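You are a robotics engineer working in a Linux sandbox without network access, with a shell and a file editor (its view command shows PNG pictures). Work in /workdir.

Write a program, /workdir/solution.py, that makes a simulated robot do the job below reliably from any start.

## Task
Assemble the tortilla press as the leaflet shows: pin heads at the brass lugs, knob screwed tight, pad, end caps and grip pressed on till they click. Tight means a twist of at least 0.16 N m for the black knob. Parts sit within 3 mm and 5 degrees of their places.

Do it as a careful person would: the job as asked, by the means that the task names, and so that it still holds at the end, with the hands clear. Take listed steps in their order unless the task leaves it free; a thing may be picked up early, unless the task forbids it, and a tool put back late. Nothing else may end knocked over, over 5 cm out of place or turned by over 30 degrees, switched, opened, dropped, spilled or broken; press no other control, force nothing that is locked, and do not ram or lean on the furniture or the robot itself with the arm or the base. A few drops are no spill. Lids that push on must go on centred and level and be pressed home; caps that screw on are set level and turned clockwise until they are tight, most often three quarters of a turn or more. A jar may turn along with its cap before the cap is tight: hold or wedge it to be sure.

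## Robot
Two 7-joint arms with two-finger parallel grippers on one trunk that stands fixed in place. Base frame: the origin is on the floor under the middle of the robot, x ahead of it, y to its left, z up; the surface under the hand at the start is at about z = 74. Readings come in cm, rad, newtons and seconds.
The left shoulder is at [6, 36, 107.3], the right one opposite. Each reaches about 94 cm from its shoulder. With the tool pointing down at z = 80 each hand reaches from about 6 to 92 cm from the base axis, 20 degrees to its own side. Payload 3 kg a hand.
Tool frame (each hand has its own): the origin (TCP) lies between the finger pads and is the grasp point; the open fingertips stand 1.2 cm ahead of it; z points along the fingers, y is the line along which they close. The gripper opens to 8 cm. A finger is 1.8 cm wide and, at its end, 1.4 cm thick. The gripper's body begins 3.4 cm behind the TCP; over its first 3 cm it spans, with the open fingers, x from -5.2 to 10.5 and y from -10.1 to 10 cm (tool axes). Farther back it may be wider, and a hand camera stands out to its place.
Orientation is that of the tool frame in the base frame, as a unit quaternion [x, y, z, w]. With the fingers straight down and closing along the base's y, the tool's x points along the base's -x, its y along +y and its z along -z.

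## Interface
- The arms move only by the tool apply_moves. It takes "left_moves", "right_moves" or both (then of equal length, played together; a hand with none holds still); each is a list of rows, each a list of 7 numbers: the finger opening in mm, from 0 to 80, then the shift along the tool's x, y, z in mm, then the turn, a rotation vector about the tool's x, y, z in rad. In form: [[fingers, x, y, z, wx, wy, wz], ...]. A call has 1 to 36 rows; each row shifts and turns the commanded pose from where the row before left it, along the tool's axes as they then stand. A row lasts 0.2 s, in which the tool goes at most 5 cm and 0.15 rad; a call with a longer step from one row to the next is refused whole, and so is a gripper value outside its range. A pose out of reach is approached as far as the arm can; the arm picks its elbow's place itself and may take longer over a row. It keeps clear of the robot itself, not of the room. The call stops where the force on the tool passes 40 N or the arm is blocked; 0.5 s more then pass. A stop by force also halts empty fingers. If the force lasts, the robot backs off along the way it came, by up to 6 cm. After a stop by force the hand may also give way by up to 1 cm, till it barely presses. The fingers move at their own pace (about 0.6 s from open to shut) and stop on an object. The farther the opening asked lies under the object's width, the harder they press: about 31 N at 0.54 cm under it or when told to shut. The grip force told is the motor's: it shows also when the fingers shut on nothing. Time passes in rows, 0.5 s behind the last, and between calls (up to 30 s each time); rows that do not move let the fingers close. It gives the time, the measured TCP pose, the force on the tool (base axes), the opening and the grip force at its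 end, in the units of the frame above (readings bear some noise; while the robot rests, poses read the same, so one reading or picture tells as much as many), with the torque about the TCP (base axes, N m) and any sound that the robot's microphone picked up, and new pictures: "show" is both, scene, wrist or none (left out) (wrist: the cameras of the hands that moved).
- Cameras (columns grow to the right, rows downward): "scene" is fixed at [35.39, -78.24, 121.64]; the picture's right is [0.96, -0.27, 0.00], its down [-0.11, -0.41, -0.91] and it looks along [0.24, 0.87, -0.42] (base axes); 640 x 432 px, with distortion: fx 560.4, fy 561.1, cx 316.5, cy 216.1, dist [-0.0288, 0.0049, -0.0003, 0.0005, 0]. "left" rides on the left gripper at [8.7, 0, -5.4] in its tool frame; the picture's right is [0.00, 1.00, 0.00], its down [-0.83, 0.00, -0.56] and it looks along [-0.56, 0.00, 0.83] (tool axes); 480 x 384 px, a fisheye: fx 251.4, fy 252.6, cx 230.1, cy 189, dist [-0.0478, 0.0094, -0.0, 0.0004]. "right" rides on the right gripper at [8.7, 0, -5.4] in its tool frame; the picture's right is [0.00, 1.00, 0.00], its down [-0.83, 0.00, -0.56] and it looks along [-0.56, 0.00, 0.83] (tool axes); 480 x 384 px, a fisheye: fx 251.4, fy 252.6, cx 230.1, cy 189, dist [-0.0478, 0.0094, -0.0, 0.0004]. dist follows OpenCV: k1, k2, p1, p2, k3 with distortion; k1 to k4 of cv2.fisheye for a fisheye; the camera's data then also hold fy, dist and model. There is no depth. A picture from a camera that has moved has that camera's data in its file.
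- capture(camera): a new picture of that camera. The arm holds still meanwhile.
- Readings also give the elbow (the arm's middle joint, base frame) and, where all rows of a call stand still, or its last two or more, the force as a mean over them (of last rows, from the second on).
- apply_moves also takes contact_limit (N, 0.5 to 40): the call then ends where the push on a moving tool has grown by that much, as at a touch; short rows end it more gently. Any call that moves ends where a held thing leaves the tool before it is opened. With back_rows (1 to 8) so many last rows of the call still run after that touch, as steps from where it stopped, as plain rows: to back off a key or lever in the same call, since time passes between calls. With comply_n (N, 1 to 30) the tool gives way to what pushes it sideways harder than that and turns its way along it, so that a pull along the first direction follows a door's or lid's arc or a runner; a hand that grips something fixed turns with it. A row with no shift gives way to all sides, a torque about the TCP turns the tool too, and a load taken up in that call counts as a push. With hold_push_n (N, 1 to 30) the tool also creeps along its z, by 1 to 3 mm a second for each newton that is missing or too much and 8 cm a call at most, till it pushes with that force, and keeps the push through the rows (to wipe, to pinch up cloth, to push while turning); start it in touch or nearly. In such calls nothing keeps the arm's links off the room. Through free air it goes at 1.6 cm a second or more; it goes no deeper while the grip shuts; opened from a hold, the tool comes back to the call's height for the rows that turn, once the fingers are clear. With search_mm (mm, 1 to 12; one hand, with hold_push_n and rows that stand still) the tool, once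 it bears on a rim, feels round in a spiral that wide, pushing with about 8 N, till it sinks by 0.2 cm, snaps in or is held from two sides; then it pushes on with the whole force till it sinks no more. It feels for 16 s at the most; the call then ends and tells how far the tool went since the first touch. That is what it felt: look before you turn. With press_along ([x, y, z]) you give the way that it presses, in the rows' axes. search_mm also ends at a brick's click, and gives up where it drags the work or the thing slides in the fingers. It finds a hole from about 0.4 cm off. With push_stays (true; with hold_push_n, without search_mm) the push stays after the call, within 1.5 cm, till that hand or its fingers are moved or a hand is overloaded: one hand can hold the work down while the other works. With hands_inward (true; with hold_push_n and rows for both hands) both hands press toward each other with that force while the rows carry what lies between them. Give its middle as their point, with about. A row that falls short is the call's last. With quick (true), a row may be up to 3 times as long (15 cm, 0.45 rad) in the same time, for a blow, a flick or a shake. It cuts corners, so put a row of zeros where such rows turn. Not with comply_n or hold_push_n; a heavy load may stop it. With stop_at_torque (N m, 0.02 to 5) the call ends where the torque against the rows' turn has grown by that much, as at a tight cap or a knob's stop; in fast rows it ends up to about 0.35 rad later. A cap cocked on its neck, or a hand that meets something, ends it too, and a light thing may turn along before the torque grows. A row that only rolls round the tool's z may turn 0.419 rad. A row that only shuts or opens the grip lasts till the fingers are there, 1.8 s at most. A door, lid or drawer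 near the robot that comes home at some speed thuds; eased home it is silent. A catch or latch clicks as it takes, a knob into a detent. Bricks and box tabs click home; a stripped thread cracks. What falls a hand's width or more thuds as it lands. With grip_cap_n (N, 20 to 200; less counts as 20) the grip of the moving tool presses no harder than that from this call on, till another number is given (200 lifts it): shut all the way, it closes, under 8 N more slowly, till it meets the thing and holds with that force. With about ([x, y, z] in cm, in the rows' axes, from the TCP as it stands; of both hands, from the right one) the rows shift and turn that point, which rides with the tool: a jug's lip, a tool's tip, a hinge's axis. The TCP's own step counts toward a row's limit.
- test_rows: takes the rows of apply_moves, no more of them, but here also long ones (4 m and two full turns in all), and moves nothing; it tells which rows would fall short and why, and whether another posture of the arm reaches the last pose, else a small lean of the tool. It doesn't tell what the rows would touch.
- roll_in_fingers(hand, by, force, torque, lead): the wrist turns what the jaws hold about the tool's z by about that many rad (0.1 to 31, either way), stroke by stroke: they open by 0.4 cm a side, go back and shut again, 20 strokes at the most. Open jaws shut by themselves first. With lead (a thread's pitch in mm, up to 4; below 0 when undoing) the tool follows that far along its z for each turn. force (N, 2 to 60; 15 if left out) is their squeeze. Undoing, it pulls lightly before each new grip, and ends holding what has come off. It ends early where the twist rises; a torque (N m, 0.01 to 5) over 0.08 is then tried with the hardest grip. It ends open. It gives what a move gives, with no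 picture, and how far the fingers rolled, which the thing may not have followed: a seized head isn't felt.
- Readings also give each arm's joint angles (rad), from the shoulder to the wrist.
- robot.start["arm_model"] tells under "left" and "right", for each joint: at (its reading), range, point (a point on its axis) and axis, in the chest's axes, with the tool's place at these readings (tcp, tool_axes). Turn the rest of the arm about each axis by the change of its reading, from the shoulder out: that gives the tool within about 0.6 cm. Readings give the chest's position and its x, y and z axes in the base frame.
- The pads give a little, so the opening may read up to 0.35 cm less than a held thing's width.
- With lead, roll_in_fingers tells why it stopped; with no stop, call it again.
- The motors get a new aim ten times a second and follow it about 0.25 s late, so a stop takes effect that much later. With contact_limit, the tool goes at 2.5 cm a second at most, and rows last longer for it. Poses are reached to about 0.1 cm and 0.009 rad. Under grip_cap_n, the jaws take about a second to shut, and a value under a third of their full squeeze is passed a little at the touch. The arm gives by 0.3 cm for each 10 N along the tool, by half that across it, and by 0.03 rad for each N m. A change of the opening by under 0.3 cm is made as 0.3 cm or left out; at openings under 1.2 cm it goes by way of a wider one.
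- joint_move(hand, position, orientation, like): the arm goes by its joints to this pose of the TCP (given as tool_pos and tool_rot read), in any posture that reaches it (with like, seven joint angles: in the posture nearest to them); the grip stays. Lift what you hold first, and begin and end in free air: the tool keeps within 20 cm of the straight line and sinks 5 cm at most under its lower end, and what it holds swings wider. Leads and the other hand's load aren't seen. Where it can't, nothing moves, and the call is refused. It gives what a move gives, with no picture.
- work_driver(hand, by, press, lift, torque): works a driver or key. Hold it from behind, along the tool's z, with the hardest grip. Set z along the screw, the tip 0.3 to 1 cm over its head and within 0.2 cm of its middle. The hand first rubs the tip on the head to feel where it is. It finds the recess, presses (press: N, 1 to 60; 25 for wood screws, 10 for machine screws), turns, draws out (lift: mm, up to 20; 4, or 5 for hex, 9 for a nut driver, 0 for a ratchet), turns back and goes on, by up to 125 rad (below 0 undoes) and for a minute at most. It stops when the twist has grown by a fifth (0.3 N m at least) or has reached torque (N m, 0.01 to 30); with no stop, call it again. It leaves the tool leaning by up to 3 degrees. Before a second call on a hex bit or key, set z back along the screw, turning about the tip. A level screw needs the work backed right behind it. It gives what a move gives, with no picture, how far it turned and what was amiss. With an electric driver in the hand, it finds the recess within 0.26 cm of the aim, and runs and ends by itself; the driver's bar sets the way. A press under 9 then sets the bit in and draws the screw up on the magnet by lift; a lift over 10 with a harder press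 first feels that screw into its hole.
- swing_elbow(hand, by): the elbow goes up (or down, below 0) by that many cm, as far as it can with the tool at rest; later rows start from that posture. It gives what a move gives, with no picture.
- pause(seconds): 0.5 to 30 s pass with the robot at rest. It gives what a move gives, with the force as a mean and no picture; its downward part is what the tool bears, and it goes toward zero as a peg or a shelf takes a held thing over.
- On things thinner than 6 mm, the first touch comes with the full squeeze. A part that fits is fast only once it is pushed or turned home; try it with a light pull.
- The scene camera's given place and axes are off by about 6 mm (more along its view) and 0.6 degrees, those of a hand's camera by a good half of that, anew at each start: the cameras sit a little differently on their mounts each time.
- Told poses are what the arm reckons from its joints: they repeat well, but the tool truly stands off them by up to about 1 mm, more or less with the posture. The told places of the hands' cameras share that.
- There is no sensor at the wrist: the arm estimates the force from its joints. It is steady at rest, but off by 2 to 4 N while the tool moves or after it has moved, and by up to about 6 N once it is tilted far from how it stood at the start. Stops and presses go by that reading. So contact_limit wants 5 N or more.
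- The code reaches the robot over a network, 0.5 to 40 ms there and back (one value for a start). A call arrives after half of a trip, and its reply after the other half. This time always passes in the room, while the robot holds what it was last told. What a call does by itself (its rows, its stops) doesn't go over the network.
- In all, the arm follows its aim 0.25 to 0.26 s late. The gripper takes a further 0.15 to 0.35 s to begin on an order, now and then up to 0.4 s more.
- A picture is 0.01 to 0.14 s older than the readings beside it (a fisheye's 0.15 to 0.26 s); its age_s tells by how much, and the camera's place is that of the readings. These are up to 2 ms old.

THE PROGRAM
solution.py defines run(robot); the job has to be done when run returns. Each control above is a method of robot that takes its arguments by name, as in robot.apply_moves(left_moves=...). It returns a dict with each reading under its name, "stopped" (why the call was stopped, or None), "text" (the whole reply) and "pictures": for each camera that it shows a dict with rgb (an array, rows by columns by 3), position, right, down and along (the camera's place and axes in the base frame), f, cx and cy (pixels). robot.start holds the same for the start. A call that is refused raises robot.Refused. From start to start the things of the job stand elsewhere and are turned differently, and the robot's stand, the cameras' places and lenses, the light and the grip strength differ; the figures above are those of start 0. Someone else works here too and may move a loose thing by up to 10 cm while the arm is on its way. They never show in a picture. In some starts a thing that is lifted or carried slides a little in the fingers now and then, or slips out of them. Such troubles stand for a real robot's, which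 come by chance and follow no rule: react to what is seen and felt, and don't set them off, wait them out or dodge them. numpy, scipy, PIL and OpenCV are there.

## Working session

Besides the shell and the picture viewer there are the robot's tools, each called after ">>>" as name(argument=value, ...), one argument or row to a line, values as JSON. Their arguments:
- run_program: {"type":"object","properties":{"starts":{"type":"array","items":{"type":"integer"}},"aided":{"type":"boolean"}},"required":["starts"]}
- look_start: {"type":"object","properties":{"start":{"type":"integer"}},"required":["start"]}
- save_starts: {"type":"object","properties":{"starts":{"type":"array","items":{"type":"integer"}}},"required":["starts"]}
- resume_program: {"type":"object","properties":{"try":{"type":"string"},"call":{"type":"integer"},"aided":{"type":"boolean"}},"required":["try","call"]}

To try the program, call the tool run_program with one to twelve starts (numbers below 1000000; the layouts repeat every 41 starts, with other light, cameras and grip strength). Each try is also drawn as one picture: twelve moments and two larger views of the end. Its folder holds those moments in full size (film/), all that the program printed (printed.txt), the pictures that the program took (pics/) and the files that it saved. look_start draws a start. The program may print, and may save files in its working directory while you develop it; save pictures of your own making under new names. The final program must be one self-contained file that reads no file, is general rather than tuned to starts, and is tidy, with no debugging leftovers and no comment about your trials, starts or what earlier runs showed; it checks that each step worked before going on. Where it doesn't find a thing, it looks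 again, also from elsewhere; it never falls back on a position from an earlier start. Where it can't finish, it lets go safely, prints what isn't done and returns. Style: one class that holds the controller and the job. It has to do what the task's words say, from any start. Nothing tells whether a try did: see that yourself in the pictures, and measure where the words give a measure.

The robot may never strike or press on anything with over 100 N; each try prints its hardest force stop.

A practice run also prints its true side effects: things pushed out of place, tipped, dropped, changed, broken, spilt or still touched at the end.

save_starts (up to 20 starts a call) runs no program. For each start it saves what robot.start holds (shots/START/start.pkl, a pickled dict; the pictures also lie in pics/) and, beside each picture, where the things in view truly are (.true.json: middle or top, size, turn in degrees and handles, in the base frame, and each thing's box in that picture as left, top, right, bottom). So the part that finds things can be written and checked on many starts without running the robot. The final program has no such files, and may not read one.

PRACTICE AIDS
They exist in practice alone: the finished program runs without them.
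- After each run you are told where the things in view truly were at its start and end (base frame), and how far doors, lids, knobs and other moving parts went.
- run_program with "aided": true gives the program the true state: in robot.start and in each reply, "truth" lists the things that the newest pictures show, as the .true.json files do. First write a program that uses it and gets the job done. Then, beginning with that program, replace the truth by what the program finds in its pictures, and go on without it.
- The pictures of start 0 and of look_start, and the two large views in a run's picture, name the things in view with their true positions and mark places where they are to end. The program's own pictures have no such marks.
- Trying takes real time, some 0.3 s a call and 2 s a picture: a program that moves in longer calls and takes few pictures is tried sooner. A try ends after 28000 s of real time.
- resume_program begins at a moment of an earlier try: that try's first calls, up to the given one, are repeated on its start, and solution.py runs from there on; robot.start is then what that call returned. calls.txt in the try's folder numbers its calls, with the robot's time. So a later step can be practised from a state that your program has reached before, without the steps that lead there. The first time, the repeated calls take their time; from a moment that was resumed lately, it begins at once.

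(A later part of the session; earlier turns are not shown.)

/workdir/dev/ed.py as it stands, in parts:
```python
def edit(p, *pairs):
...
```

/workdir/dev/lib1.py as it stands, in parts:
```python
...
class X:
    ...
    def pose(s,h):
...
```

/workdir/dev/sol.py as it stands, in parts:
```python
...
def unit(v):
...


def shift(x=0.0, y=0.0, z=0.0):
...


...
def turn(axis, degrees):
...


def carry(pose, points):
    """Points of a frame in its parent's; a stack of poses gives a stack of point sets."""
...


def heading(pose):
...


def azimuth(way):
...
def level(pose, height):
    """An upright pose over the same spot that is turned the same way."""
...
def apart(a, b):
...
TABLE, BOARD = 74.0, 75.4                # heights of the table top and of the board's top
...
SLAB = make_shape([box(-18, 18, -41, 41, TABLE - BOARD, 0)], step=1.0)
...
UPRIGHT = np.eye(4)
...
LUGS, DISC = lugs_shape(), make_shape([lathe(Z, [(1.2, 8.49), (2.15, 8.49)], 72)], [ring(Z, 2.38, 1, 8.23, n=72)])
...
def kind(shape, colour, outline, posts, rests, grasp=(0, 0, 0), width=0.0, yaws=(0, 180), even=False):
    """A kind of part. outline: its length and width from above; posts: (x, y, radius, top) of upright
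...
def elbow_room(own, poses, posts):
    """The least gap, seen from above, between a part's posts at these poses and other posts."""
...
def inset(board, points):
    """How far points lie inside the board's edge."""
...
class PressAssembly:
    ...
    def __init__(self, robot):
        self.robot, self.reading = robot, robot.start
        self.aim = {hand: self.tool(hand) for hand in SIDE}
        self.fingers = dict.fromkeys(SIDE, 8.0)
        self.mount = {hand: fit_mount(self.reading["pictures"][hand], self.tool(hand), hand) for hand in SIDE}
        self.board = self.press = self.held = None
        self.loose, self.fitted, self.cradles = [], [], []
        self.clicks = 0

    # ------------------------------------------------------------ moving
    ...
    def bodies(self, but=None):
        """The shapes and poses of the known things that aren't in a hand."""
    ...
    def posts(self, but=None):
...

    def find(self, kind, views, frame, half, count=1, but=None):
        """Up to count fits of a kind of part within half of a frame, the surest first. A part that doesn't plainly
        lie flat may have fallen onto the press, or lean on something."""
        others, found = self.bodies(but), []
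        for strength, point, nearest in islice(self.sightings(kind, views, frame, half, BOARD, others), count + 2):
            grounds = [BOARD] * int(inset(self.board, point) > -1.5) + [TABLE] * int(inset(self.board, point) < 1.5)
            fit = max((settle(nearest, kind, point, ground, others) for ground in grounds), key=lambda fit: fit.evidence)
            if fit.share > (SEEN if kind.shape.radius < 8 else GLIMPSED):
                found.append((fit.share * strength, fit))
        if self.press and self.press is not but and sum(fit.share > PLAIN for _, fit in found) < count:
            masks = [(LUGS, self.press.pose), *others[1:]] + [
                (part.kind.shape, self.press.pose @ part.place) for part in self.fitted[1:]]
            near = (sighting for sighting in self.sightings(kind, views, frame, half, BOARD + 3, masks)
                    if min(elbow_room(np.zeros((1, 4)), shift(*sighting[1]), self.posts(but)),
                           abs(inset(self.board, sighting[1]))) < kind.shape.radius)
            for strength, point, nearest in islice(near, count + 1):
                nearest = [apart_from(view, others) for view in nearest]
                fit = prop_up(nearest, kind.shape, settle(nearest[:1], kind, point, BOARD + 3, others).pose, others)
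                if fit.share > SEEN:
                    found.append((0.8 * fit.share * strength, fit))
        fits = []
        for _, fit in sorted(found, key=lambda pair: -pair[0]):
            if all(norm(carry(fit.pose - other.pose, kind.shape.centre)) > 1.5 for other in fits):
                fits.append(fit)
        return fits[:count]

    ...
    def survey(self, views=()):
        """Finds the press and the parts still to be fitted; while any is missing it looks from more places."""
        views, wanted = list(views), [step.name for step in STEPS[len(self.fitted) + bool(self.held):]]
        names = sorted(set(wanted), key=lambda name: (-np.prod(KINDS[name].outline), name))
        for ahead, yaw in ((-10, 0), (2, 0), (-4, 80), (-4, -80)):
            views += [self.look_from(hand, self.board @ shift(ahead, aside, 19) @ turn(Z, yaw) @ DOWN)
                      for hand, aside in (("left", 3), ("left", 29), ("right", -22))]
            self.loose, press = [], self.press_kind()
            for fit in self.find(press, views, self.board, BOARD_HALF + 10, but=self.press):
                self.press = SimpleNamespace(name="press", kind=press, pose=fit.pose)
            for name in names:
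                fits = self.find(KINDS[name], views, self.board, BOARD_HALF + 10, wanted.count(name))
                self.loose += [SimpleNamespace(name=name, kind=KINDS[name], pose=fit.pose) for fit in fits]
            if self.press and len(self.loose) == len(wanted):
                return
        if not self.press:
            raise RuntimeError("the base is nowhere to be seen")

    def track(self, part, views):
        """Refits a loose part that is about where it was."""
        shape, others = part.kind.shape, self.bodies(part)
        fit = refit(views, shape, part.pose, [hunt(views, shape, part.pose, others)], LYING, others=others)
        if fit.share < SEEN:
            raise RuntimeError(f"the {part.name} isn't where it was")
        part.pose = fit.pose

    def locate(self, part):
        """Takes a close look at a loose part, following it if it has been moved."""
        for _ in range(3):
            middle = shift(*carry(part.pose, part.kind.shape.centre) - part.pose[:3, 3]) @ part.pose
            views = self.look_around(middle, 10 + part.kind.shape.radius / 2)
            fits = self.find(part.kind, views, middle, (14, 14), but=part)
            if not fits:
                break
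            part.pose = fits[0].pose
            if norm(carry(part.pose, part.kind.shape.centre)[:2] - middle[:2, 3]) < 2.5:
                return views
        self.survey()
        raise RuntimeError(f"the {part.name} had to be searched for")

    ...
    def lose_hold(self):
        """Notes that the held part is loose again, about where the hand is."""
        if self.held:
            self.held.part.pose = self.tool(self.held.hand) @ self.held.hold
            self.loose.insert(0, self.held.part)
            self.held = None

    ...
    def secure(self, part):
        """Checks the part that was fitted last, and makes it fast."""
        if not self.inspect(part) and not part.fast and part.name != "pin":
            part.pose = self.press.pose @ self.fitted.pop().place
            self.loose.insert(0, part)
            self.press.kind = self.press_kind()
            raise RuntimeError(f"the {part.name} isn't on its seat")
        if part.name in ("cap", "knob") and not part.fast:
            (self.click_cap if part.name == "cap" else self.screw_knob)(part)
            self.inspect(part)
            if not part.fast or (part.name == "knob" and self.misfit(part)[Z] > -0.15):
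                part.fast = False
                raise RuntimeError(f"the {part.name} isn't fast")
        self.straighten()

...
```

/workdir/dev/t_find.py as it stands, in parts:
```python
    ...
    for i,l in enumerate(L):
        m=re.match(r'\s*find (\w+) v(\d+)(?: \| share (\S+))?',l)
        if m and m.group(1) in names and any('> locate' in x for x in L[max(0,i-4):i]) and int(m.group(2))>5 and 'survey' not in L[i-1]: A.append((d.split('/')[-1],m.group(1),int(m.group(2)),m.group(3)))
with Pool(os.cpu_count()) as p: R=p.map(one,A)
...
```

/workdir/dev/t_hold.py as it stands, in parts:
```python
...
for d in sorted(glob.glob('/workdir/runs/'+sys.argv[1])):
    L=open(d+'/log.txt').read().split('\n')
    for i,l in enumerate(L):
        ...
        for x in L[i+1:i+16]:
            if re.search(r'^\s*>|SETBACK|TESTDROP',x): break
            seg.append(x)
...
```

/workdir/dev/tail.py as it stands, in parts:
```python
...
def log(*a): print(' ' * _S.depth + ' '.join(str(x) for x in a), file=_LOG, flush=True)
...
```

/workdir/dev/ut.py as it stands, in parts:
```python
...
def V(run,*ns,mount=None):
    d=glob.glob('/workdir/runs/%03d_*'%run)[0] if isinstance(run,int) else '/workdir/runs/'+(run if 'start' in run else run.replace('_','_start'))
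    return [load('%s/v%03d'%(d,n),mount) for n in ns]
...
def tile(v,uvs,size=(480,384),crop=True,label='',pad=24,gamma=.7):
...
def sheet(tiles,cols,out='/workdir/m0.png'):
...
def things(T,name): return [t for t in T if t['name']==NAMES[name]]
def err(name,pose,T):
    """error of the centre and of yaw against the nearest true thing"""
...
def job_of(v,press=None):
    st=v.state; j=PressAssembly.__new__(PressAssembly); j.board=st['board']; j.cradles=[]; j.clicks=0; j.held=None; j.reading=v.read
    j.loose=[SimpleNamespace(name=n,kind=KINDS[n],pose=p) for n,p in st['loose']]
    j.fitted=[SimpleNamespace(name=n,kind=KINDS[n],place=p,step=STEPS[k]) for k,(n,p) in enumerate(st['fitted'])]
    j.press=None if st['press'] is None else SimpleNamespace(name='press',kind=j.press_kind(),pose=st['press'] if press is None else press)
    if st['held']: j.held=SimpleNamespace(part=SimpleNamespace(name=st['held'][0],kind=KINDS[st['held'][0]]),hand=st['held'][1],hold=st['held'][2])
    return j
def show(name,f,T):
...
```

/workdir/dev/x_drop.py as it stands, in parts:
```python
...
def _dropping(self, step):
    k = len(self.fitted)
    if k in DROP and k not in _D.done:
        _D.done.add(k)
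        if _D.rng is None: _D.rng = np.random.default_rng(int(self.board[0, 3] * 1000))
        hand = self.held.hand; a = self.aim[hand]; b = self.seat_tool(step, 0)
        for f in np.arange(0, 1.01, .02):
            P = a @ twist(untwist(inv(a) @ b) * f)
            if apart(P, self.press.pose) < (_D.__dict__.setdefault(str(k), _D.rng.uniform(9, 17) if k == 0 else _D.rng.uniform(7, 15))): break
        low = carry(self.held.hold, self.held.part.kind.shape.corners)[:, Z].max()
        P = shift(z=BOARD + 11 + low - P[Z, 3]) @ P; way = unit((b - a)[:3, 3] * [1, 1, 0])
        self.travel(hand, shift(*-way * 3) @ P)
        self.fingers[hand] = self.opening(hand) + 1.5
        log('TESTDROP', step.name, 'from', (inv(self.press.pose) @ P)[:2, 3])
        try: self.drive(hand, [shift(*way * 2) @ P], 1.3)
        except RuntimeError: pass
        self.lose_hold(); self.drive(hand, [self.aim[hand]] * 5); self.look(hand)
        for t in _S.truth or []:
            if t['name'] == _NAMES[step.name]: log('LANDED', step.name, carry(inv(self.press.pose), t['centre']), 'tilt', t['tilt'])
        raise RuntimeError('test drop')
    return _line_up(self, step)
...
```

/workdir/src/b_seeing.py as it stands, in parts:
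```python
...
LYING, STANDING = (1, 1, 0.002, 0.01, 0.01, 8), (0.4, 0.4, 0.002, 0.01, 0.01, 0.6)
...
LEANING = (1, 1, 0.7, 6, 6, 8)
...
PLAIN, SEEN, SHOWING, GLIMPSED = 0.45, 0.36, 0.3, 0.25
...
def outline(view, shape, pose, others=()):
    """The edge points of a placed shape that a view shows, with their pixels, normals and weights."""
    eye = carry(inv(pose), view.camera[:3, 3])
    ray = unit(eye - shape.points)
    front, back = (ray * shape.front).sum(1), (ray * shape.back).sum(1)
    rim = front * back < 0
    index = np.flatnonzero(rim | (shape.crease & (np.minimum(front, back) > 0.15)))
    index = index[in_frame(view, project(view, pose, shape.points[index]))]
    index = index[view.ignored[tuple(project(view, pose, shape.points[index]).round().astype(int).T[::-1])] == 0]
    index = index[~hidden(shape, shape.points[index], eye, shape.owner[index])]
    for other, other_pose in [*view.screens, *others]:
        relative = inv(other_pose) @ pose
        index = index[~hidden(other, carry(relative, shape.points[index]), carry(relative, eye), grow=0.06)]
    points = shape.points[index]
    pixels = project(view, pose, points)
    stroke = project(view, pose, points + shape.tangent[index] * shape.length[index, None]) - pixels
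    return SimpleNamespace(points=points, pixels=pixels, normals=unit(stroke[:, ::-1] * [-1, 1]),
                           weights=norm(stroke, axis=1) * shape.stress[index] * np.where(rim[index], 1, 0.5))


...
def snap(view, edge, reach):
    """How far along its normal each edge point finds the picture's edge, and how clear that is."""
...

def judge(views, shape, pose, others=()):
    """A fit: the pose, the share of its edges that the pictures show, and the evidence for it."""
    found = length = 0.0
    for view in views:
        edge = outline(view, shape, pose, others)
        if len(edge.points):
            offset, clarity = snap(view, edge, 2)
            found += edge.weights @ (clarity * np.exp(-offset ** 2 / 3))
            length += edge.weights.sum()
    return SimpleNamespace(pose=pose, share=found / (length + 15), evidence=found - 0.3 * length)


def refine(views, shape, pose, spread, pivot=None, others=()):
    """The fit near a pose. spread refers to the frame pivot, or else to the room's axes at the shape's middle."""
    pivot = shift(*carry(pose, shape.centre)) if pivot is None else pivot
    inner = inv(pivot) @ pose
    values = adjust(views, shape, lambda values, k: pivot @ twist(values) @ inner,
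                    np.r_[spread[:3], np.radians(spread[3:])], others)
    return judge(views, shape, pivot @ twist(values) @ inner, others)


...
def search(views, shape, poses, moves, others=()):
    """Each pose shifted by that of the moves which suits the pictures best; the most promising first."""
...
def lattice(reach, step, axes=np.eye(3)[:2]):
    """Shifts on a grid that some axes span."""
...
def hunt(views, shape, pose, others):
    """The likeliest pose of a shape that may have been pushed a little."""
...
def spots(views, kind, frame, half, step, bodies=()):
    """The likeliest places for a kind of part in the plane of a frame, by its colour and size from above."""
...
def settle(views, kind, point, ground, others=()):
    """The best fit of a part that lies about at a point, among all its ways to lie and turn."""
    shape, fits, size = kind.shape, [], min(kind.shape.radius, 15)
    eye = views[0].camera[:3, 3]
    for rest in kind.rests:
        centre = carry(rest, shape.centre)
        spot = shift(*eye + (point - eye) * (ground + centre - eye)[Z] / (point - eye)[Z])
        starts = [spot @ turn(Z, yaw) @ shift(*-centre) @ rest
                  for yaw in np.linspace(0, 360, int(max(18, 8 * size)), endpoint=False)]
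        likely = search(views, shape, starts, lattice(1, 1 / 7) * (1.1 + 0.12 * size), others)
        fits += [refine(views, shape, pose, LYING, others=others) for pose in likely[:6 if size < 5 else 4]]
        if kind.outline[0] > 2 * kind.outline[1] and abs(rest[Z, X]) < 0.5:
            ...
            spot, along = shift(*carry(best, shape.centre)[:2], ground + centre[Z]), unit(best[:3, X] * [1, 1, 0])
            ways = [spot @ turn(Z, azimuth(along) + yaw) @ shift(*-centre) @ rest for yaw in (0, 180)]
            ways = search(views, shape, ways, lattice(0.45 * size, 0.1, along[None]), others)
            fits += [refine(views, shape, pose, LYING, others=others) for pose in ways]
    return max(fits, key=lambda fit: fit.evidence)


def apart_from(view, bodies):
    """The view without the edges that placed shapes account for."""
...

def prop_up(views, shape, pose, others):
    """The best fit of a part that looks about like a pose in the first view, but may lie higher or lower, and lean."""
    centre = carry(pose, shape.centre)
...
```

```bash
cd /workdir && cat > dev/t_find2.py <<'EOF'
# regression of find() on the close looks that follow a drop or slip
from ut import *
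import re
from multiprocessing import Pool
def one(a):
    d,name,n,old=a
    vs=V(d,n-1,n); j=job_of(vs[1]); P=[p for p in j.loose if p.name==name]
    tool=vs[1].tool; part=min(P,key=lambda p:apart(p.pose,tool)) if P else None
    if not part: return None
    mid=shift(*carry(part.pose,part.kind.shape.centre)-part.pose[:3,3])@part.pose
    f=j.find(part.kind,vs,mid,(14,14),but=part)
    ts=things(vs[1].truth or [],name); near=[t for t in ts if norm(np.array(t['centre'])[:2]-mid[:2,3])<13 and t['centre'][2]>70]
    if not f: return ('miss %s %s v%d (old %s) %s'%(d,name,n,old,[(np.round(t['centre'],1),t['tilt']) for t in near])) if near else 'ok'
    e,dy,t=err(name,f[0].pose,vs[1].truth or [])
    if e is None or norm(e)>3: return 'FALSE %s %s v%d share %.2f at %s (old %s)'%(d,name,n,f[0].share,f[0].pose[:3,3],old)
    bad=norm(e[:2])>.45 or abs(e[2])>.2
    return ('off %s %s v%d %s (old %s)'%(d,name,n,show(name,f[0],vs[1].truth),old)) if bad else 'ok'
A=[]
for d in sorted(glob.glob('/workdir/runs/'+sys.argv[1])):
    L=open(d+'/log.txt').read().split('\n'); dropped=set()
    for i,l in enumerate(L):
        if 'TESTDROP' in l: dropped={l.split()[1]}
        m=re.match(r'\s*find (\w+) v(\d+)(?: \| share (\S+))?',l)
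        if m and m.group(1) in dropped and any('> locate' in x for x in L[max(0,i-9):i]) and not any('> survey' in x for x in L[max(0,i-12):i]): A.append((d.split('/')[-1],m.group(1),int(m.group(2)),m.group(3)))
with Pool(2) as p: R=p.map(one,A)
print(sum(r=='ok' for r in R),'ok of',len(R)); print('\n'.join(r for r in R if r and r!='ok'))
EOF
time ./py dev/t_find2.py "036*"
```

```text
106 ok of 146
FALSE 036_start10 pin v26 share 0.37 at [ 47.4  -29.91  77.  ] (old 0.37)
FALSE 036_start10 pin v30 share 0.63 at [ 50.95 -30.45  81.65] (old 0.63)
off 036_start12 pin v23 share 0.38 ev 25 rest 1 err [ 0.43  0.17 -0.03] dyaw -15.9 tilt 95 (old 0.38)
off 036_start12 pin v171 share 0.58 ev 67 rest 1 err [-0.29  0.16 -1.63] dyaw -61.3 tilt 64 (old 0.58)
off 036_start12 pin v173 share 0.52 ev 92 rest 1 err [-0.05  0.11 -1.63] dyaw 117.9 tilt 64 (old 0.52)
FALSE 036_start12 grip v234 share 0.43 at [49.99 -7.23 75.3 ] (old 0.43)
FALSE 036_start12 grip v236 share 0.61 at [50.27 -4.52 75.3 ] (old 0.61)
FALSE 036_start12 grip v238 share 0.58 at [50.25 -4.83 75.3 ] (old 0.58)
FALSE 036_start12 grip v242 share 0.65 at [50.22 -5.05 75.3 ] (old 0.65)
FALSE 036_start12 grip v246 share 0.66 at [50.21 -5.68 75.3 ] (old 0.66)
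FALSE 036_start12 grip v250 share 0.60 at [50.25 -4.34 75.3 ] (old 0.60)
FALSE 036_start12 grip v254 share 0.65 at [50.22 -5.11 75.3 ] (old 0.65)
FALSE 036_start12 grip v258 share 0.61 at [50.3  -3.74 75.3 ] (old 0.61)
FALSE 036_start12 grip v262 share 0.63 at [50.24 -5.35 75.3 ] (old 0.63)
FALSE 036_start18 pin v23 share 0.68 at [ 46.76 -11.44  81.22] (old 0.68)
FALSE 036_start18 pad v87 share 0.71 at [36.7  27.19 75.8 ] (old 0.71)
FALSE 036_start19 pin v32 share 0.59 at [ 66.62 -11.82  77.  ] (old 0.59)
FALSE 036_start19 pin v34 share 0.59 at [ 76.24 -14.77  81.33] (old 0.59)
FALSE 036_start19 pad v94 share 0.44 at [78.82  8.56 79.75] (old 0.46)
FALSE 036_start19 pad v105 share 0.45 at [76.15  8.11 80.06] (old 0.45)
FALSE 036_start19 pad v114 share 0.41 at [75.63 -6.11 80.64] (old 0.41)
FALSE 036_start19 pad v123 share 0.43 at [58.58 -9.67 81.81] (old 0.55)
FALSE 036_start19 pad v125 share 0.43 at [56.77 -5.34 77.89] (old None)
FALSE 036_start19 pad v134 share 0.47 at [64.84 -5.6  79.91] (old 0.55)
FALSE 036_start19 pad v143 share 0.48 at [76.67  4.96 80.37] (old 0.49)
FALSE 036_start19 pad v145 share 0.57 at [65.89  0.82 79.95] (old None)
off 036_start21 pin v34 share 0.39 ev 48 rest 0 err [0.17 0.27 0.9 ] dyaw -175.7 tilt 95 (old 0.39)
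miss 036_start23 cap v37 (old None) [(array([ 64.2, -16.4,  76.2]), 90)]
FALSE 036_start23 pin v115 share 0.37 at [ 42.94 -16.56  75.6 ] (old 0.38)
FALSE 036_start23 pin v117 share 0.41 at [33.59 10.97 77.47] (old 0.41)
miss 036_start23 grip v163 (old 0.45) [(array([ 53.5, -14.3,  78.9]), 124)]
FALSE 036_start23 grip v165 share 0.44 at [50.12 -4.17 79.36] (old 0.61)
miss 036_start23 grip v174 (old 0.36) [(array([ 53.5, -14.3,  78.9]), 124)]
miss 036_start23 grip v176 (old 0.49) [(array([ 53.5, -14.3,  78.9]), 124)]
miss 036_start23 grip v185 (old None) [(array([ 53.5, -14.3,  78.9]), 124)]
miss 036_start23 grip v192 (old None) [(array([ 53.5, -14.3,  78.9]), 124)]
miss 036_start23 grip v199 (old None) [(array([ 53.5, -14.3,  78.9]), 124)]
miss 036_start23 grip v206 (old 0.51) [(array([ 53.5, -14.3,  78.9]), 124)]
miss 036_start23 grip v208 (old 0.45) [(array([ 53.5, -14.3,  78.9]), 124)]
miss 036_start23 grip v217 (old None) [(array([ 53.5, -14.3,  78.9]), 124)]
real	4m9.110s
user	6m58.520s
sys	0m0.779s
```

```bash
cd /workdir && cat > dev/t_show.py <<'EOF'
# t_show.py run:name:n ...  -> m0.png with the fit in both views
from ut import *
tiles=[]
for a in sys.argv[1:]:
    d,name,n=a.split(':'); n=int(n)
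    vs=V(d,n-1,n); j=job_of(vs[1]); P=[p for p in j.loose if p.name==name]
    part=min(P,key=lambda p:apart(p.pose,vs[1].tool))
    mid=shift(*carry(part.pose,part.kind.shape.centre)-part.pose[:3,3])@part.pose
    f=j.find(part.kind,vs,mid,(14,14),but=part)
    print(a,'guess',mid[:3,3],[(p.name,p.pose[:3,3]) for p in P],'truth',[(np.round(t['centre'],1),t['tilt']) for t in things(vs[1].truth or [],name)], f and (f[0].share,f[0].pose[:3,3]))
    for v in vs: tiles.append(tile(v,[outline(v,part.kind.shape,f[0].pose,j.bodies(part)).pixels] if f else [],crop=False,label=a))
sheet(tiles,4)
EOF
./py dev/t_show.py 036_10:pin:30 036_18:pin:23 036_19:pin:34 036_23:grip:192 036_23:cap:37 036_12:pin:173
```

```text
036_10:pin:30 guess [ 54.75 -17.12  76.07] [('pin', array([ 55.63, -19.26,  76.3 ])), ('pin', array([ 52.91, -26.59,  77.  ]))] truth [(array([ 52.9, -24.2,  77. ]), 90), (array([ 54.7, -17.1,  76.1]), 95)] (np.float64(0.6267367429528907), array([ 50.95, -30.45,  81.65]))
036_18:pin:23 guess [54.71 -4.74 87.44] [('pin', array([57.03, -4.78, 87.33])), ('pin', array([ 44.66, -18.63,  77.  ]))] truth [(array([ 44.6, -16.2,  77. ]), 90), (array([51.8, -6.4, 76.1]), 95)] (np.float64(0.6785149938305275), array([ 46.76, -11.44,  81.22]))
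036_19:pin:34 guess [ 64.52 -12.8   77.  ] [('pin', array([ 66.62, -11.82,  77.  ])), ('pin', array([ 54.86, -26.61,  77.  ]))] truth [(array([  5.5, -38.9,   0.7]), 95), (array([ 54.4, -24.2,  77. ]), 90)] (np.float64(0.5924561960648955), array([ 76.24, -14.77,  81.33]))
036_23:grip:192 guess [ 54.67 -13.98  76.7 ] [('grip', array([ 54.66, -14.  ,  76.7 ]))] truth [(array([ 53.5, -14.3,  78.9]), 124)] []
036_23:cap:37 guess [ 62.63 -16.55  87.19] [('cap', array([ 62.63, -16.53,  87.19])), ('cap', array([ 64.24, -16.58,  76.2 ]))] truth [(array([ 64.2, -16.4,  76.2]), 90), (array([ 75.9, -29.2,  76.2]), 90)] []
036_12:pin:173 guess [ 61.41 -13.04  76.07] [('pin', array([ 60.63, -10.86,  76.3 ]))] truth [(array([ 50.6, -11. ,  79.1]), 90), (array([ 61.7, -13.2,  77.7]), 64)] (np.float64(0.5242123387106072), array([ 62.4 , -15.27,  76.3 ]))
```

View /workdir/m0.png

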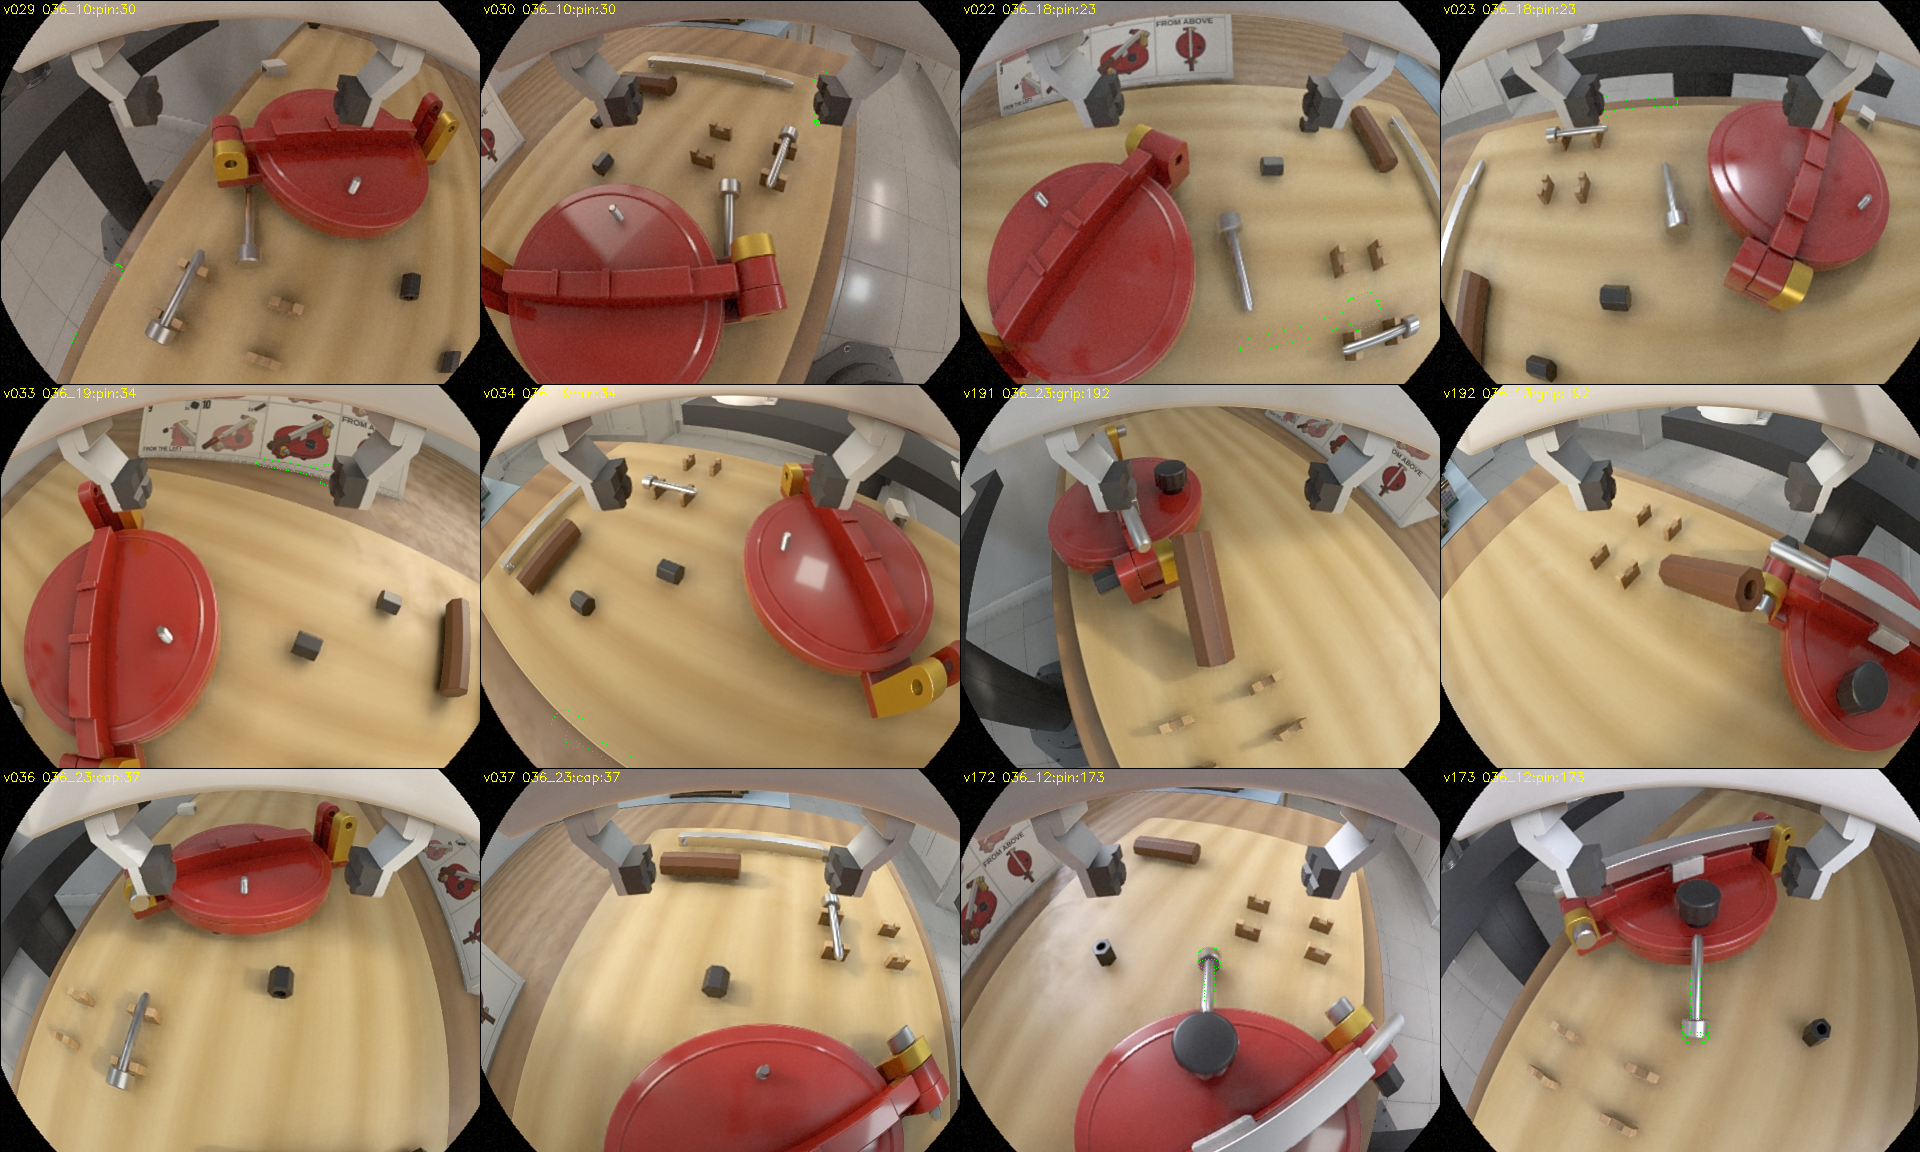

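```bash
cd /workdir && cat > dev/t_tmp.py <<'EOF'
from ut import *
for a in "036_10:pin:26 036_10:pin:30 036_18:pin:23 036_12:pin:23 036_21:pin:34 036_12:pin:173 036_23:pin:115 036_23:grip:192 036_23:grip:163".split():
    d,name,n=a.split(':'); n=int(n)
    vs=V(d,n-1,n); j=job_of(vs[1]); P=[p for p in j.loose if p.name==name]
    part=min(P,key=lambda p:apart(p.pose,vs[1].tool)); K=part.kind
    mid=shift(*carry(part.pose,K.shape.centre)-part.pose[:3,3])@part.pose
    print(a,'mid',mid[:2,3],'truth',[(np.round(t['centre'],1),t['tilt']) for t in things(vs[1].truth or [],name)])
    for h in (0.6,1.1,1.6,3.0):
        print('   ',h,[(round(float(s),2),np.round(p[:2],1).tolist()) for s,p in spots(vs,K,level(mid,BOARD+h),(14,14),.25,j.bodies(part))[:4]])
EOF
./py dev/t_tmp.py
```

```text
036_10:pin:26 mid [ 53.07 -14.77] truth [(array([ 52.9, -24.2,  77. ]), 90), (array([ 54.7, -17.1,  76.1]), 95)]
    0.6 [(0.73, [45.0, -29.0]), (0.68, [55.2, -18.3]), (0.63, [42.9, -4.4]), (0.58, [38.4, -6.9])]
    1.1 [(0.73, [44.9, -28.7]), (0.65, [55.2, -18.3]), (0.63, [42.9, -4.7]), (0.56, [40.5, -5.3])]
    1.6 [(0.74, [45.9, -29.2]), (0.6, [55.3, -18.5]), (0.6, [43.2, -4.6]), (0.56, [40.3, -5.4])]
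    3.0 [(0.65, [45.5, -28.2]), (0.52, [44.3, -3.9]), (0.48, [42.3, -8.1]), (0.46, [40.5, -5.3])]
036_10:pin:30 mid [ 54.75 -17.12] truth [(array([ 52.9, -24.2,  77. ]), 90), (array([ 54.7, -17.1,  76.1]), 95)]
    0.6 [(0.86, [43.9, -7.2]), (0.68, [55.4, -18.7]), (0.61, [39.8, -9.7]), (0.52, [42.6, -15.1])]
    1.1 [(0.9, [44.5, -7.3]), (0.66, [55.4, -18.7]), (0.58, [45.9, -30.5]), (0.54, [39.9, -10.0])]
    1.6 [(0.86, [44.3, -7.4]), (0.68, [54.7, -16.9]), (0.65, [45.8, -30.3]), (0.54, [42.6, -10.5])]
    3.0 [(0.73, [46.3, -30.1]), (0.71, [44.7, -7.2]), (0.62, [55.1, -18.0]), (0.56, [43.0, -10.3])]
036_18:pin:23 mid [54.71 -4.74] truth [(array([ 44.6, -16.2,  77. ]), 90), (array([51.8, -6.4, 76.1]), 95)]
    0.6 [(0.88, [52.2, -6.4]), (0.32, [43.0, -14.2]), (0.28, [49.2, -17.1]), (0.25, [54.5, -4.0])]
    1.1 [(0.9, [51.9, -6.4]), (0.32, [53.5, -4.0]), (0.25, [43.2, -14.2]), (0.19, [47.7, -17.1])]
    1.6 [(0.91, [51.7, -6.4]), (0.39, [53.5, -3.5]), (0.23, [49.4, -18.4]), (0.21, [49.0, -15.1])]
    3.0 [(1.03, [41.4, 2.6]), (0.96, [41.1, -9.9]), (0.73, [51.9, -6.2]), (0.67, [40.9, -7.2])]
036_12:pin:23 mid [55.51 -9.04] truth [(array([54.7, -9.9, 76.1]), 95), (array([ 60.3, -22. ,  77. ]), 90)]
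    0.6 [(0.91, [54.9, -9.7]), (0.83, [45.9, 2.6]), (0.76, [43.2, 1.4]), (0.57, [44.3, -20.3])]
    1.1 [(0.94, [55.0, -10.0]), (0.85, [46.2, 2.7]), (0.77, [43.4, 1.5]), (0.67, [45.0, -20.9])]
    1.6 [(0.89, [55.0, -10.2]), (0.87, [46.4, 2.8]), (0.67, [44.8, -20.4]), (0.56, [43.4, -12.0])]
    3.0 [(0.87, [46.9, 2.9]), (0.73, [55.2, -10.7]), (0.69, [45.7, -20.7]), (0.55, [44.3, -14.4])]
036_21:pin:34 mid [62.96 -7.  ] truth [(array([ 58.6, -10.3,  76.1]), 95), (array([ 55.6, -22.6,  77. ]), 90)]
    0.6 [(0.92, [58.7, -10.4]), (0.27, [56.4, -21.1]), (0.19, [53.1, -21.1]), (0.14, [53.8, -17.0])]
    1.1 [(0.92, [58.7, -10.4]), (0.38, [63.1, -8.5]), (0.22, [55.8, -20.9]), (0.16, [77.2, -14.8])]
    1.6 [(0.89, [58.7, -10.4]), (0.36, [63.3, -8.2]), (0.19, [53.8, -20.6]), (0.17, [76.6, -14.6])]
    3.0 [(0.72, [59.0, -10.1]), (0.24, [55.6, -20.9]), (0.16, [68.6, -20.1]), (0.15, [65.7, -9.5])]
036_12:pin:173 mid [ 61.41 -13.04] truth [(array([ 50.6, -11. ,  79.1]), 90), (array([ 61.7, -13.2,  77.7]), 64)]
    0.6 [(1.22, [46.2, -9.7]), (1.19, [61.6, -13.0]), (0.92, [46.5, -13.1]), (0.52, [46.7, -5.3])]
    1.1 [(1.19, [61.6, -13.0]), (1.18, [46.7, -12.7]), (0.53, [47.8, -5.4]), (0.47, [74.1, -12.2])]
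    1.6 [(1.16, [61.6, -13.0]), (1.12, [46.9, -13.2]), (0.55, [47.5, -4.7]), (0.49, [73.9, -12.3])]
    3.0 [(0.98, [61.8, -13.4]), (0.77, [48.1, -11.4]), (0.49, [49.5, -5.1]), (0.49, [49.0, -5.8])]
036_23:pin:115 mid [51.35 -1.4 ] truth [(array([ 50.8, -10. ,  79.1]), 90), (array([ 70.1, -16.2,  76.1]), 95)]
    0.6 [(0.82, [37.4, 2.2]), (0.63, [37.0, -2.3]), (0.56, [36.1, -6.3]), (0.18, [63.8, -7.4])]
    1.1 [(0.64, [37.2, -2.1]), (0.61, [38.5, 3.6]), (0.6, [40.8, 6.6]), (0.59, [37.2, -7.8])]
    1.6 [(0.76, [41.2, 7.2]), (0.66, [37.3, -1.9]), (0.6, [42.4, -10.9]), (0.59, [36.9, 1.6])]
    3.0 [(0.69, [42.5, 8.7]), (0.66, [37.6, -1.5]), (0.56, [37.7, 3.5]), (0.52, [37.1, -7.1])]
036_23:grip:192 mid [ 54.67 -13.98] truth [(array([ 53.5, -14.3,  78.9]), 124)]
    0.6 [(1.45, [39.5, -15.3]), (1.0, [52.0, -13.9]), (0.78, [43.2, -7.7]), (0.58, [57.8, -4.1])]
    1.1 [(1.49, [39.5, -15.3]), (1.11, [52.1, -13.6]), (0.86, [42.7, -7.7]), (0.58, [57.6, -4.6])]
    1.6 [(1.5, [39.6, -15.1]), (1.23, [52.2, -14.0]), (0.93, [42.9, -7.8]), (0.57, [57.5, -4.8])]
    3.0 [(1.65, [39.0, -15.9]), (1.3, [52.5, -12.7]), (1.14, [44.4, -8.2]), (0.56, [57.9, -5.0])]
036_23:grip:163 mid [ 50.95 -11.49] truth [(array([ 53.5, -14.3,  78.9]), 124)]
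    0.6 [(1.14, [41.0, -3.9]), (1.01, [54.0, -13.7]), (0.92, [52.1, -25.1]), (0.84, [48.9, -24.6])]
    1.1 [(1.21, [41.0, -3.9]), (1.09, [53.7, -14.2]), (0.86, [39.1, -15.0]), (0.81, [48.9, -24.6])]
    1.6 [(1.27, [42.0, -4.2]), (1.18, [53.7, -14.2]), (0.9, [37.4, -14.4]), (0.64, [48.9, -24.6])]
    3.0 [(1.38, [53.5, -14.2]), (1.33, [40.3, -3.6]), (1.09, [39.8, -15.6]), (0.36, [62.7, 0.4])]
```

```bash
cd /workdir && cat > dev/t_tmp.py <<'EOF'
from ut import *
tiles=[]
for a in "036_10:pin:26 036_10:pin:30 036_18:pin:23 036_12:pin:23 036_21:pin:34".split():
    d,name,n=a.split(':'); n=int(n)
    vs=V(d,n-1,n); j=job_of(vs[1]); P=[p for p in j.loose if p.name==name]
    part=min(P,key=lambda p:apart(p.pose,vs[1].tool)); K=part.kind; others=j.bodies(part)
    t=[t for t in things(vs[1].truth,name) if t['tilt']==95][0]
    best=[]
    for yaw in (90,270):
        R=turn(Z,t['yaw']+yaw)@K.rests[1]; Pp=shift(*(np.array(t['centre'])-carry(R,K.shape.centre)))@R; Pp[2,3]=BOARD+.9
        f=refine(vs,K.shape,Pp,LYING,others=others); best.append(f)
    f=max(best,key=lambda f:f.evidence)
    g=settle(vs,K,np.r_[t['centre'][:2],77.],BOARD,others)
    print(a,'true-start: share %.2f ev %.0f'%(f.share,f.evidence),[round(judge([v],K.shape,f.pose,others).share,2) for v in vs],carry(f.pose,K.shape.centre)-t['centre'],'| settle',show(name,g,vs[1].truth))
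    for v in vs: tiles.append(tile(v,[outline(v,K.shape,f.pose,others).pixels],size=(320,256),label=a))
sheet(tiles,6)
EOF
./py dev/t_tmp.py
```

```text
036_10:pin:26 true-start: share 0.28 ev -0 [np.float64(0.3), np.float64(0.23)] [-0.08  0.36 -0.03] | settle share 0.44 ev 66 rest 1 err [ 0.1   0.04 -0.03] dyaw -163.6 tilt 95
036_10:pin:30 true-start: share 0.29 ev 1 [np.float64(0.26), np.float64(0.3)] [ 0.02  0.14 -0.03] | settle share 0.44 ev 68 rest 1 err [ 0.1   0.04 -0.03] dyaw -164.2 tilt 95
036_18:pin:23 true-start: share 0.40 ev 54 [np.float64(0.47), np.float64(0.28)] [ 0.05  0.03 -0.03] | settle share 0.35 ev 28 rest 1 err [ 0.05 -0.19 -0.03] dyaw 5.0 tilt 95
036_12:pin:23 true-start: share 0.40 ev 41 [np.float64(0.37), np.float64(0.41)] [ 0.06  0.05 -0.03] | settle share 0.47 ev 57 rest 1 err [ 0.22  0.12 -0.03] dyaw -11.9 tilt 95
036_21:pin:34 true-start: share 0.49 ev 97 [np.float64(0.58), np.float64(0.33)] [ 0.04  0.08 -0.03] | settle share 0.38 ev 44 rest 1 err [ 0.03  0.27 -0.03] dyaw -179.5 tilt 95
```

View /workdir/m0.png

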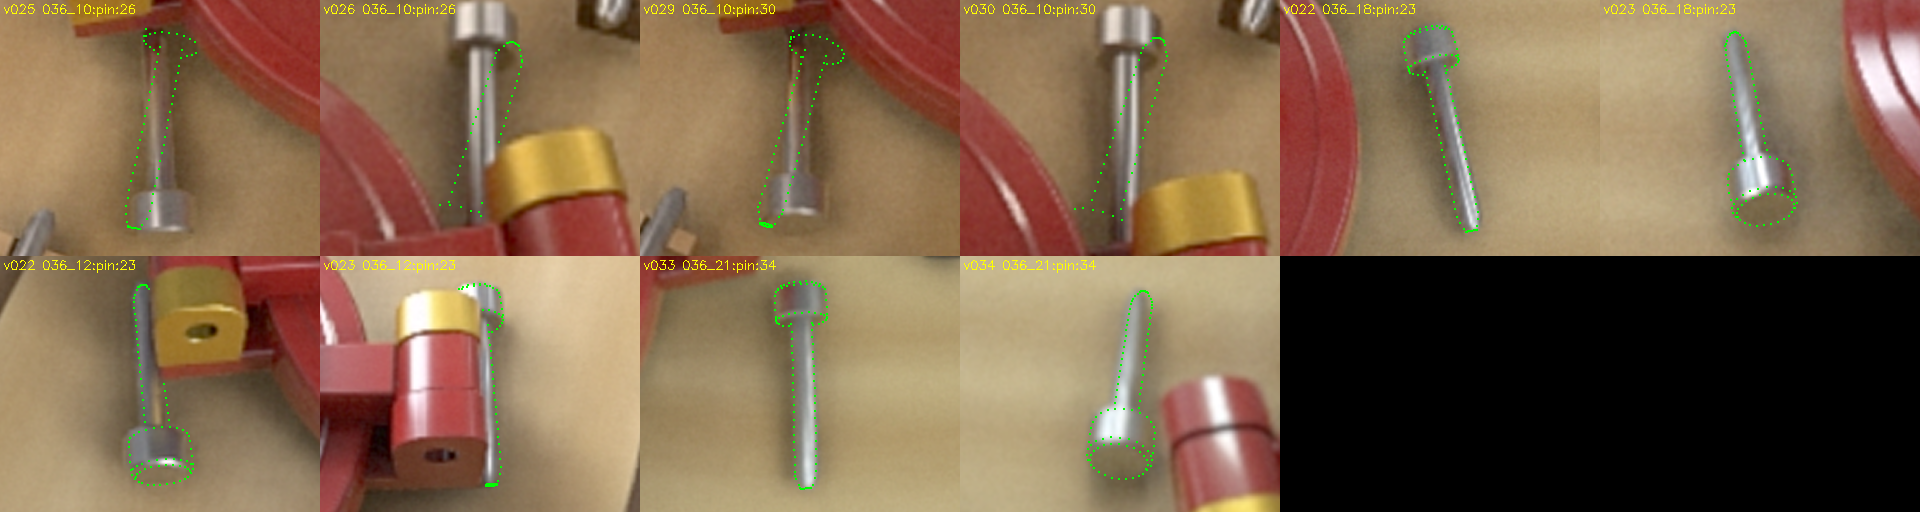

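```bash
cd /workdir && for d in runs/03[2345]_*; do awk -v d=${d#runs/} '/> do_step/{s=$4} /SETBACK a part slipped/{a=a" "s} END{if(a) print d":"a}' $d/log.txt; done; ls runs | grep -c .; ls runs | grep "^03[2345]" | tr '\n' ' '
```

```text
032_start0: 
032_start1: 
032_start14: lever
032_start20:   pad
032_start22: 
032_start27: grip
032_start33: lid lid lid
032_start38: knob grip
032_start5: 
033_start33: knob lever lever
033_start35: knob
033_start36: cap
033_start9: lever
035_start11: grip
035_start33: lid knob knob knob knob knob knob
035_start35: lid
035_start36: lid
81
032_start0 032_start1 032_start12 032_start14 032_start20 032_start22 032_start27 032_start3 032_start33 032_start38 032_start5 032_start9 033_start12 033_start2 033_start20 033_start22 033_start33 033_start35 033_start36 033_start4 033_start6 033_start7 033_start8 033_start9 034_start12 034_start47 035_start1 035_start10 035_start11 035_start13 035_start15 035_start16 035_start17 035_start33 035_start35 035_start36 035_start4 035_start7 
```

```bash
cd /workdir && grep -n -m2 -B3 "a part slipped" runs/032_start0/log.txt runs/032_start5/log.txt | cut -c1-170; ./py - <<'EOF'
from ed import edit
edit('b',
("""    return SimpleNamespace(points=points, pixels=pixels, normals=unit(stroke[:, ::-1] * [-1, 1]),
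                           weights=""","""    return SimpleNamespace(points=points, pixels=pixels, normals=unit(stroke[:, ::-1] * [-1, 1]),
                           crosswise=np.abs(shape.tangent[index, X]) < 0.7,
                           weights="""),
(('''def judge(views''','def refine('),
'''def judge(views, shape, pose, others=()):
    """A fit: the pose, the share of its edges that the pictures show, the evidence for it, and the share of its
    crosswise edges alone, which tells a long part from a mere line."""
    found, length = np.zeros((2, 2))
    for view in views:
        edge = outline(view, shape, pose, others)
        if len(edge.points):
            offset, clarity = snap(view, edge, 2)
            weights = np.array([edge.weights, edge.weights * edge.crosswise])
            found += weights @ (clarity * np.exp(-offset ** 2 / 3))
            length += weights.sum(1)
    share, ends = found / (length + 15)
    return SimpleNamespace(pose=pose, share=share, ends=ends, evidence=found[0] - 0.3 * length[0])


'''),
("""            ways = [spot @ turn(Z, azimuth(along) + yaw) @ shift(*-centre) @ rest for yaw in (0, 180)]
            ways = search(views, shape, ways, lattice(0.45 * size, 0.1, along[None]), others)
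            fits += [refine(views, shape, pose, LYING, others=others) for pose in ways]
""","""            for yaw in (0, 180):
                way = spot @ turn(Z, azimuth(along) + yaw) @ shift(*-centre) @ rest
                way = search(views, shape, [way], lattice(0.45 * size, 0.1, along[None]), others)[0]
                fits += [refine(views, shape, pose, LYING, others=others) for pose in (way, hunt(views, shape, way, others))]
"""))
s=open('/workdir/src/b_seeing.py').read()
s=s[:s.index('def prop_up')]+'''def prop_up(views, kind, point, others):
    """The best fit of a fallen part at a point: it may lean on something, or lie on the press."""
    shape, rough = kind.shape, settle(views[:1], kind, point, BOARD + 1.5, others).pose
    rough = turn(Z, -heading(rough)) @ shift(*-carry(rough, shape.centre)) @ rough, heading(rough)
    tilts = np.degrees(np.arcsin(np.linspace(0.2, 1, 5) * min(3 / shape.radius, 0.65)))
    ways = [(turn(Z, way) @ turn(Y, tilt) @ turn(Z, -way), BOARD) for way in range(0, 360, 45) for tilt in tilts]
    ways += [(UPRIGHT, BOARD + height) for height in (2.4, 3.4)]
    starts = []
    for (lean, ground), flip, yaw in product(ways, (0, 180), (-11, 0, 11)):
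        pose = turn(Z, rough[1] + flip + yaw) @ lean @ rough[0]
        starts.append(shift(*point[:2], ground - carry(pose, shape.corners)[:, Z].min()) @ pose)
    likely = search(views, shape, starts, lattice(1, 0.1) * (1.3 + 0.17 * shape.radius), others)
    fits = [refine(views, shape, pose, LEANING, others=others) for pose in likely[:8]]
    return max((refine(views, shape, fit.pose, LEANING, others=others) for fit in fits), key=lambda fit: fit.evidence)
'''
s=s.replace('''    rough = turn(Z, -heading(rough)) @ shift(*-carry(rough, shape.centre)) @ rough, heading(rough)
''','''    centred = turn(Z, -heading(rough)) @ shift(*-carry(rough, shape.centre)) @ rough
''').replace("turn(Z, rough[1] + flip + yaw) @ lean @ rough[0]","turn(Z, heading(rough) + flip + yaw) @ lean @ centred")
open('/workdir/src/b_seeing.py','w').write(s)
edit('d',
(('''    def find(self, kind, views''','        fits = []\n'),
'''    def find(self, kind, views, frame, half, count=1, but=None, fallen=False):
        """Up to count fits of a kind of part within half of a frame, the surest first."""
        others, found = self.bodies(but), []
        views = [apart_from(view, [(SLAB, self.board), *others]) for view in views]
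        sightings = list(islice(self.sightings(kind, views, frame, half, BOARD, others), count + 2 + fallen))
        if fallen:
            masks = [(LUGS, self.press.pose), *others[1:]]
            masks += [(part.kind.shape, self.press.pose @ part.place) for part in self.fitted[1:]]
            sightings += islice(self.sightings(kind, views, frame, half, BOARD + 3, masks), count + 1)
        for strength, point, nearest in sightings:
            edge = inset(self.board, point)
            grounds = [BOARD] * int(edge > -1.5) + [TABLE] * int(edge < 1.5)
            fit = max((settle(nearest, kind, point, ground, others) for ground in grounds), key=lambda fit: fit.evidence)
            if fallen and min(elbow_room(np.zeros((1, 4)), shift(*point), self.posts(but)), abs(edge)) < kind.shape.radius:
                leaning = prop_up(nearest, kind, point, others)
                fit = leaning if leaning.share > max(1.15 * fit.share, PLAIN) else fit
            if fit.share > (SEEN if kind.shape.radius < 8 else GLIMPSED) and fit.ends > 0.2:
                found.append((fit.share * strength, fit))
'''),
("wanted.count(name))\n","wanted.count(name), fallen=name in self.fallen)\n"),
("middle, (14, 14), but=part)","middle, (14, 14), but=part, fallen=part.name in self.fallen)"),
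("        self.clicks = 0\n","        self.clicks, self.fallen = 0, set()\n"),
("""            self.lose_hold()
            raise RuntimeError("a part slipped""","""            if self.held:
                self.fallen.add(self.held.part.name)
            self.lose_hold()
            raise RuntimeError("a part slipped"""),
("""            self.loose.insert(0, part)
            self.press.kind""","""            self.loose.insert(0, part)
            self.fallen.add(part.name)
            self.press.kind"""),
("""        if fit.share < SEEN:
            raise RuntimeError(f"the {part.name} isn't where""","""        if fit.share < SHOWING:
            raise RuntimeError(f"the {part.name} isn't where"""))
EOF
./mk.sh lib; sed -i 's/but=part)$/but=part,fallen=True)/' dev/t_find2.py dev/t_show.py; sed -i "s/f\[0\].share,f\[0\].pose\[:3,3\],old)/f[0].share,np.r_[f[0].pose[:3,3],f[0].ends],old)/" dev/t_find2.py; sed -i 's/self.lose_hold(); self.drive/self.fallen.add(step.name); self.lose_hold(); self.drive/' dev/x_drop1.py dev/x_drop.py; sed -i 's/j.clicks=0;/j.clicks=0; j.fallen=set();/' dev/ut.py; time ./py dev/t_find2.py "036*"
```

```text
runs/032_start0/log.txt-17- .22 r apply {'contact_limit': 9} at [60.43  2.88 80.1 ] F [1.2, -0.4, 1.5] op 5.7
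runs/032_start0/log.txt-18- fingers r 0.0 4.3
runs/032_start0/log.txt-19- .24 r apply {'contact_limit': 25} at [48.4   2.07 80.4 ] F [1.0, 0.8, -0.2] op 1.64 stopped in row 20 (right hand): the held thing left the to
runs/032_start0/log.txt:20: !! SETBACK a part slipped out of the fingers
--
runs/032_start5/log.txt-17- .25 r apply {'contact_limit': 9} at [60.99 -5.84 80.12] F [0.5, 1.4, 1.7] op 5.71
runs/032_start5/log.txt-18- fingers r 0.0 4.28
runs/032_start5/log.txt-19- .27 r apply {'contact_limit': 25} at [47.81 -1.73 80.34] F [1.1, 1.5, -0.4] op 1.87 stopped in row 27 (right hand): the held thing left the to
runs/032_start5/log.txt:20: !! SETBACK a part slipped out of the fingers
Still running in the background as job /tmp/bash_jobs.1000/13a55ccd7a81 (pid 11369).
```

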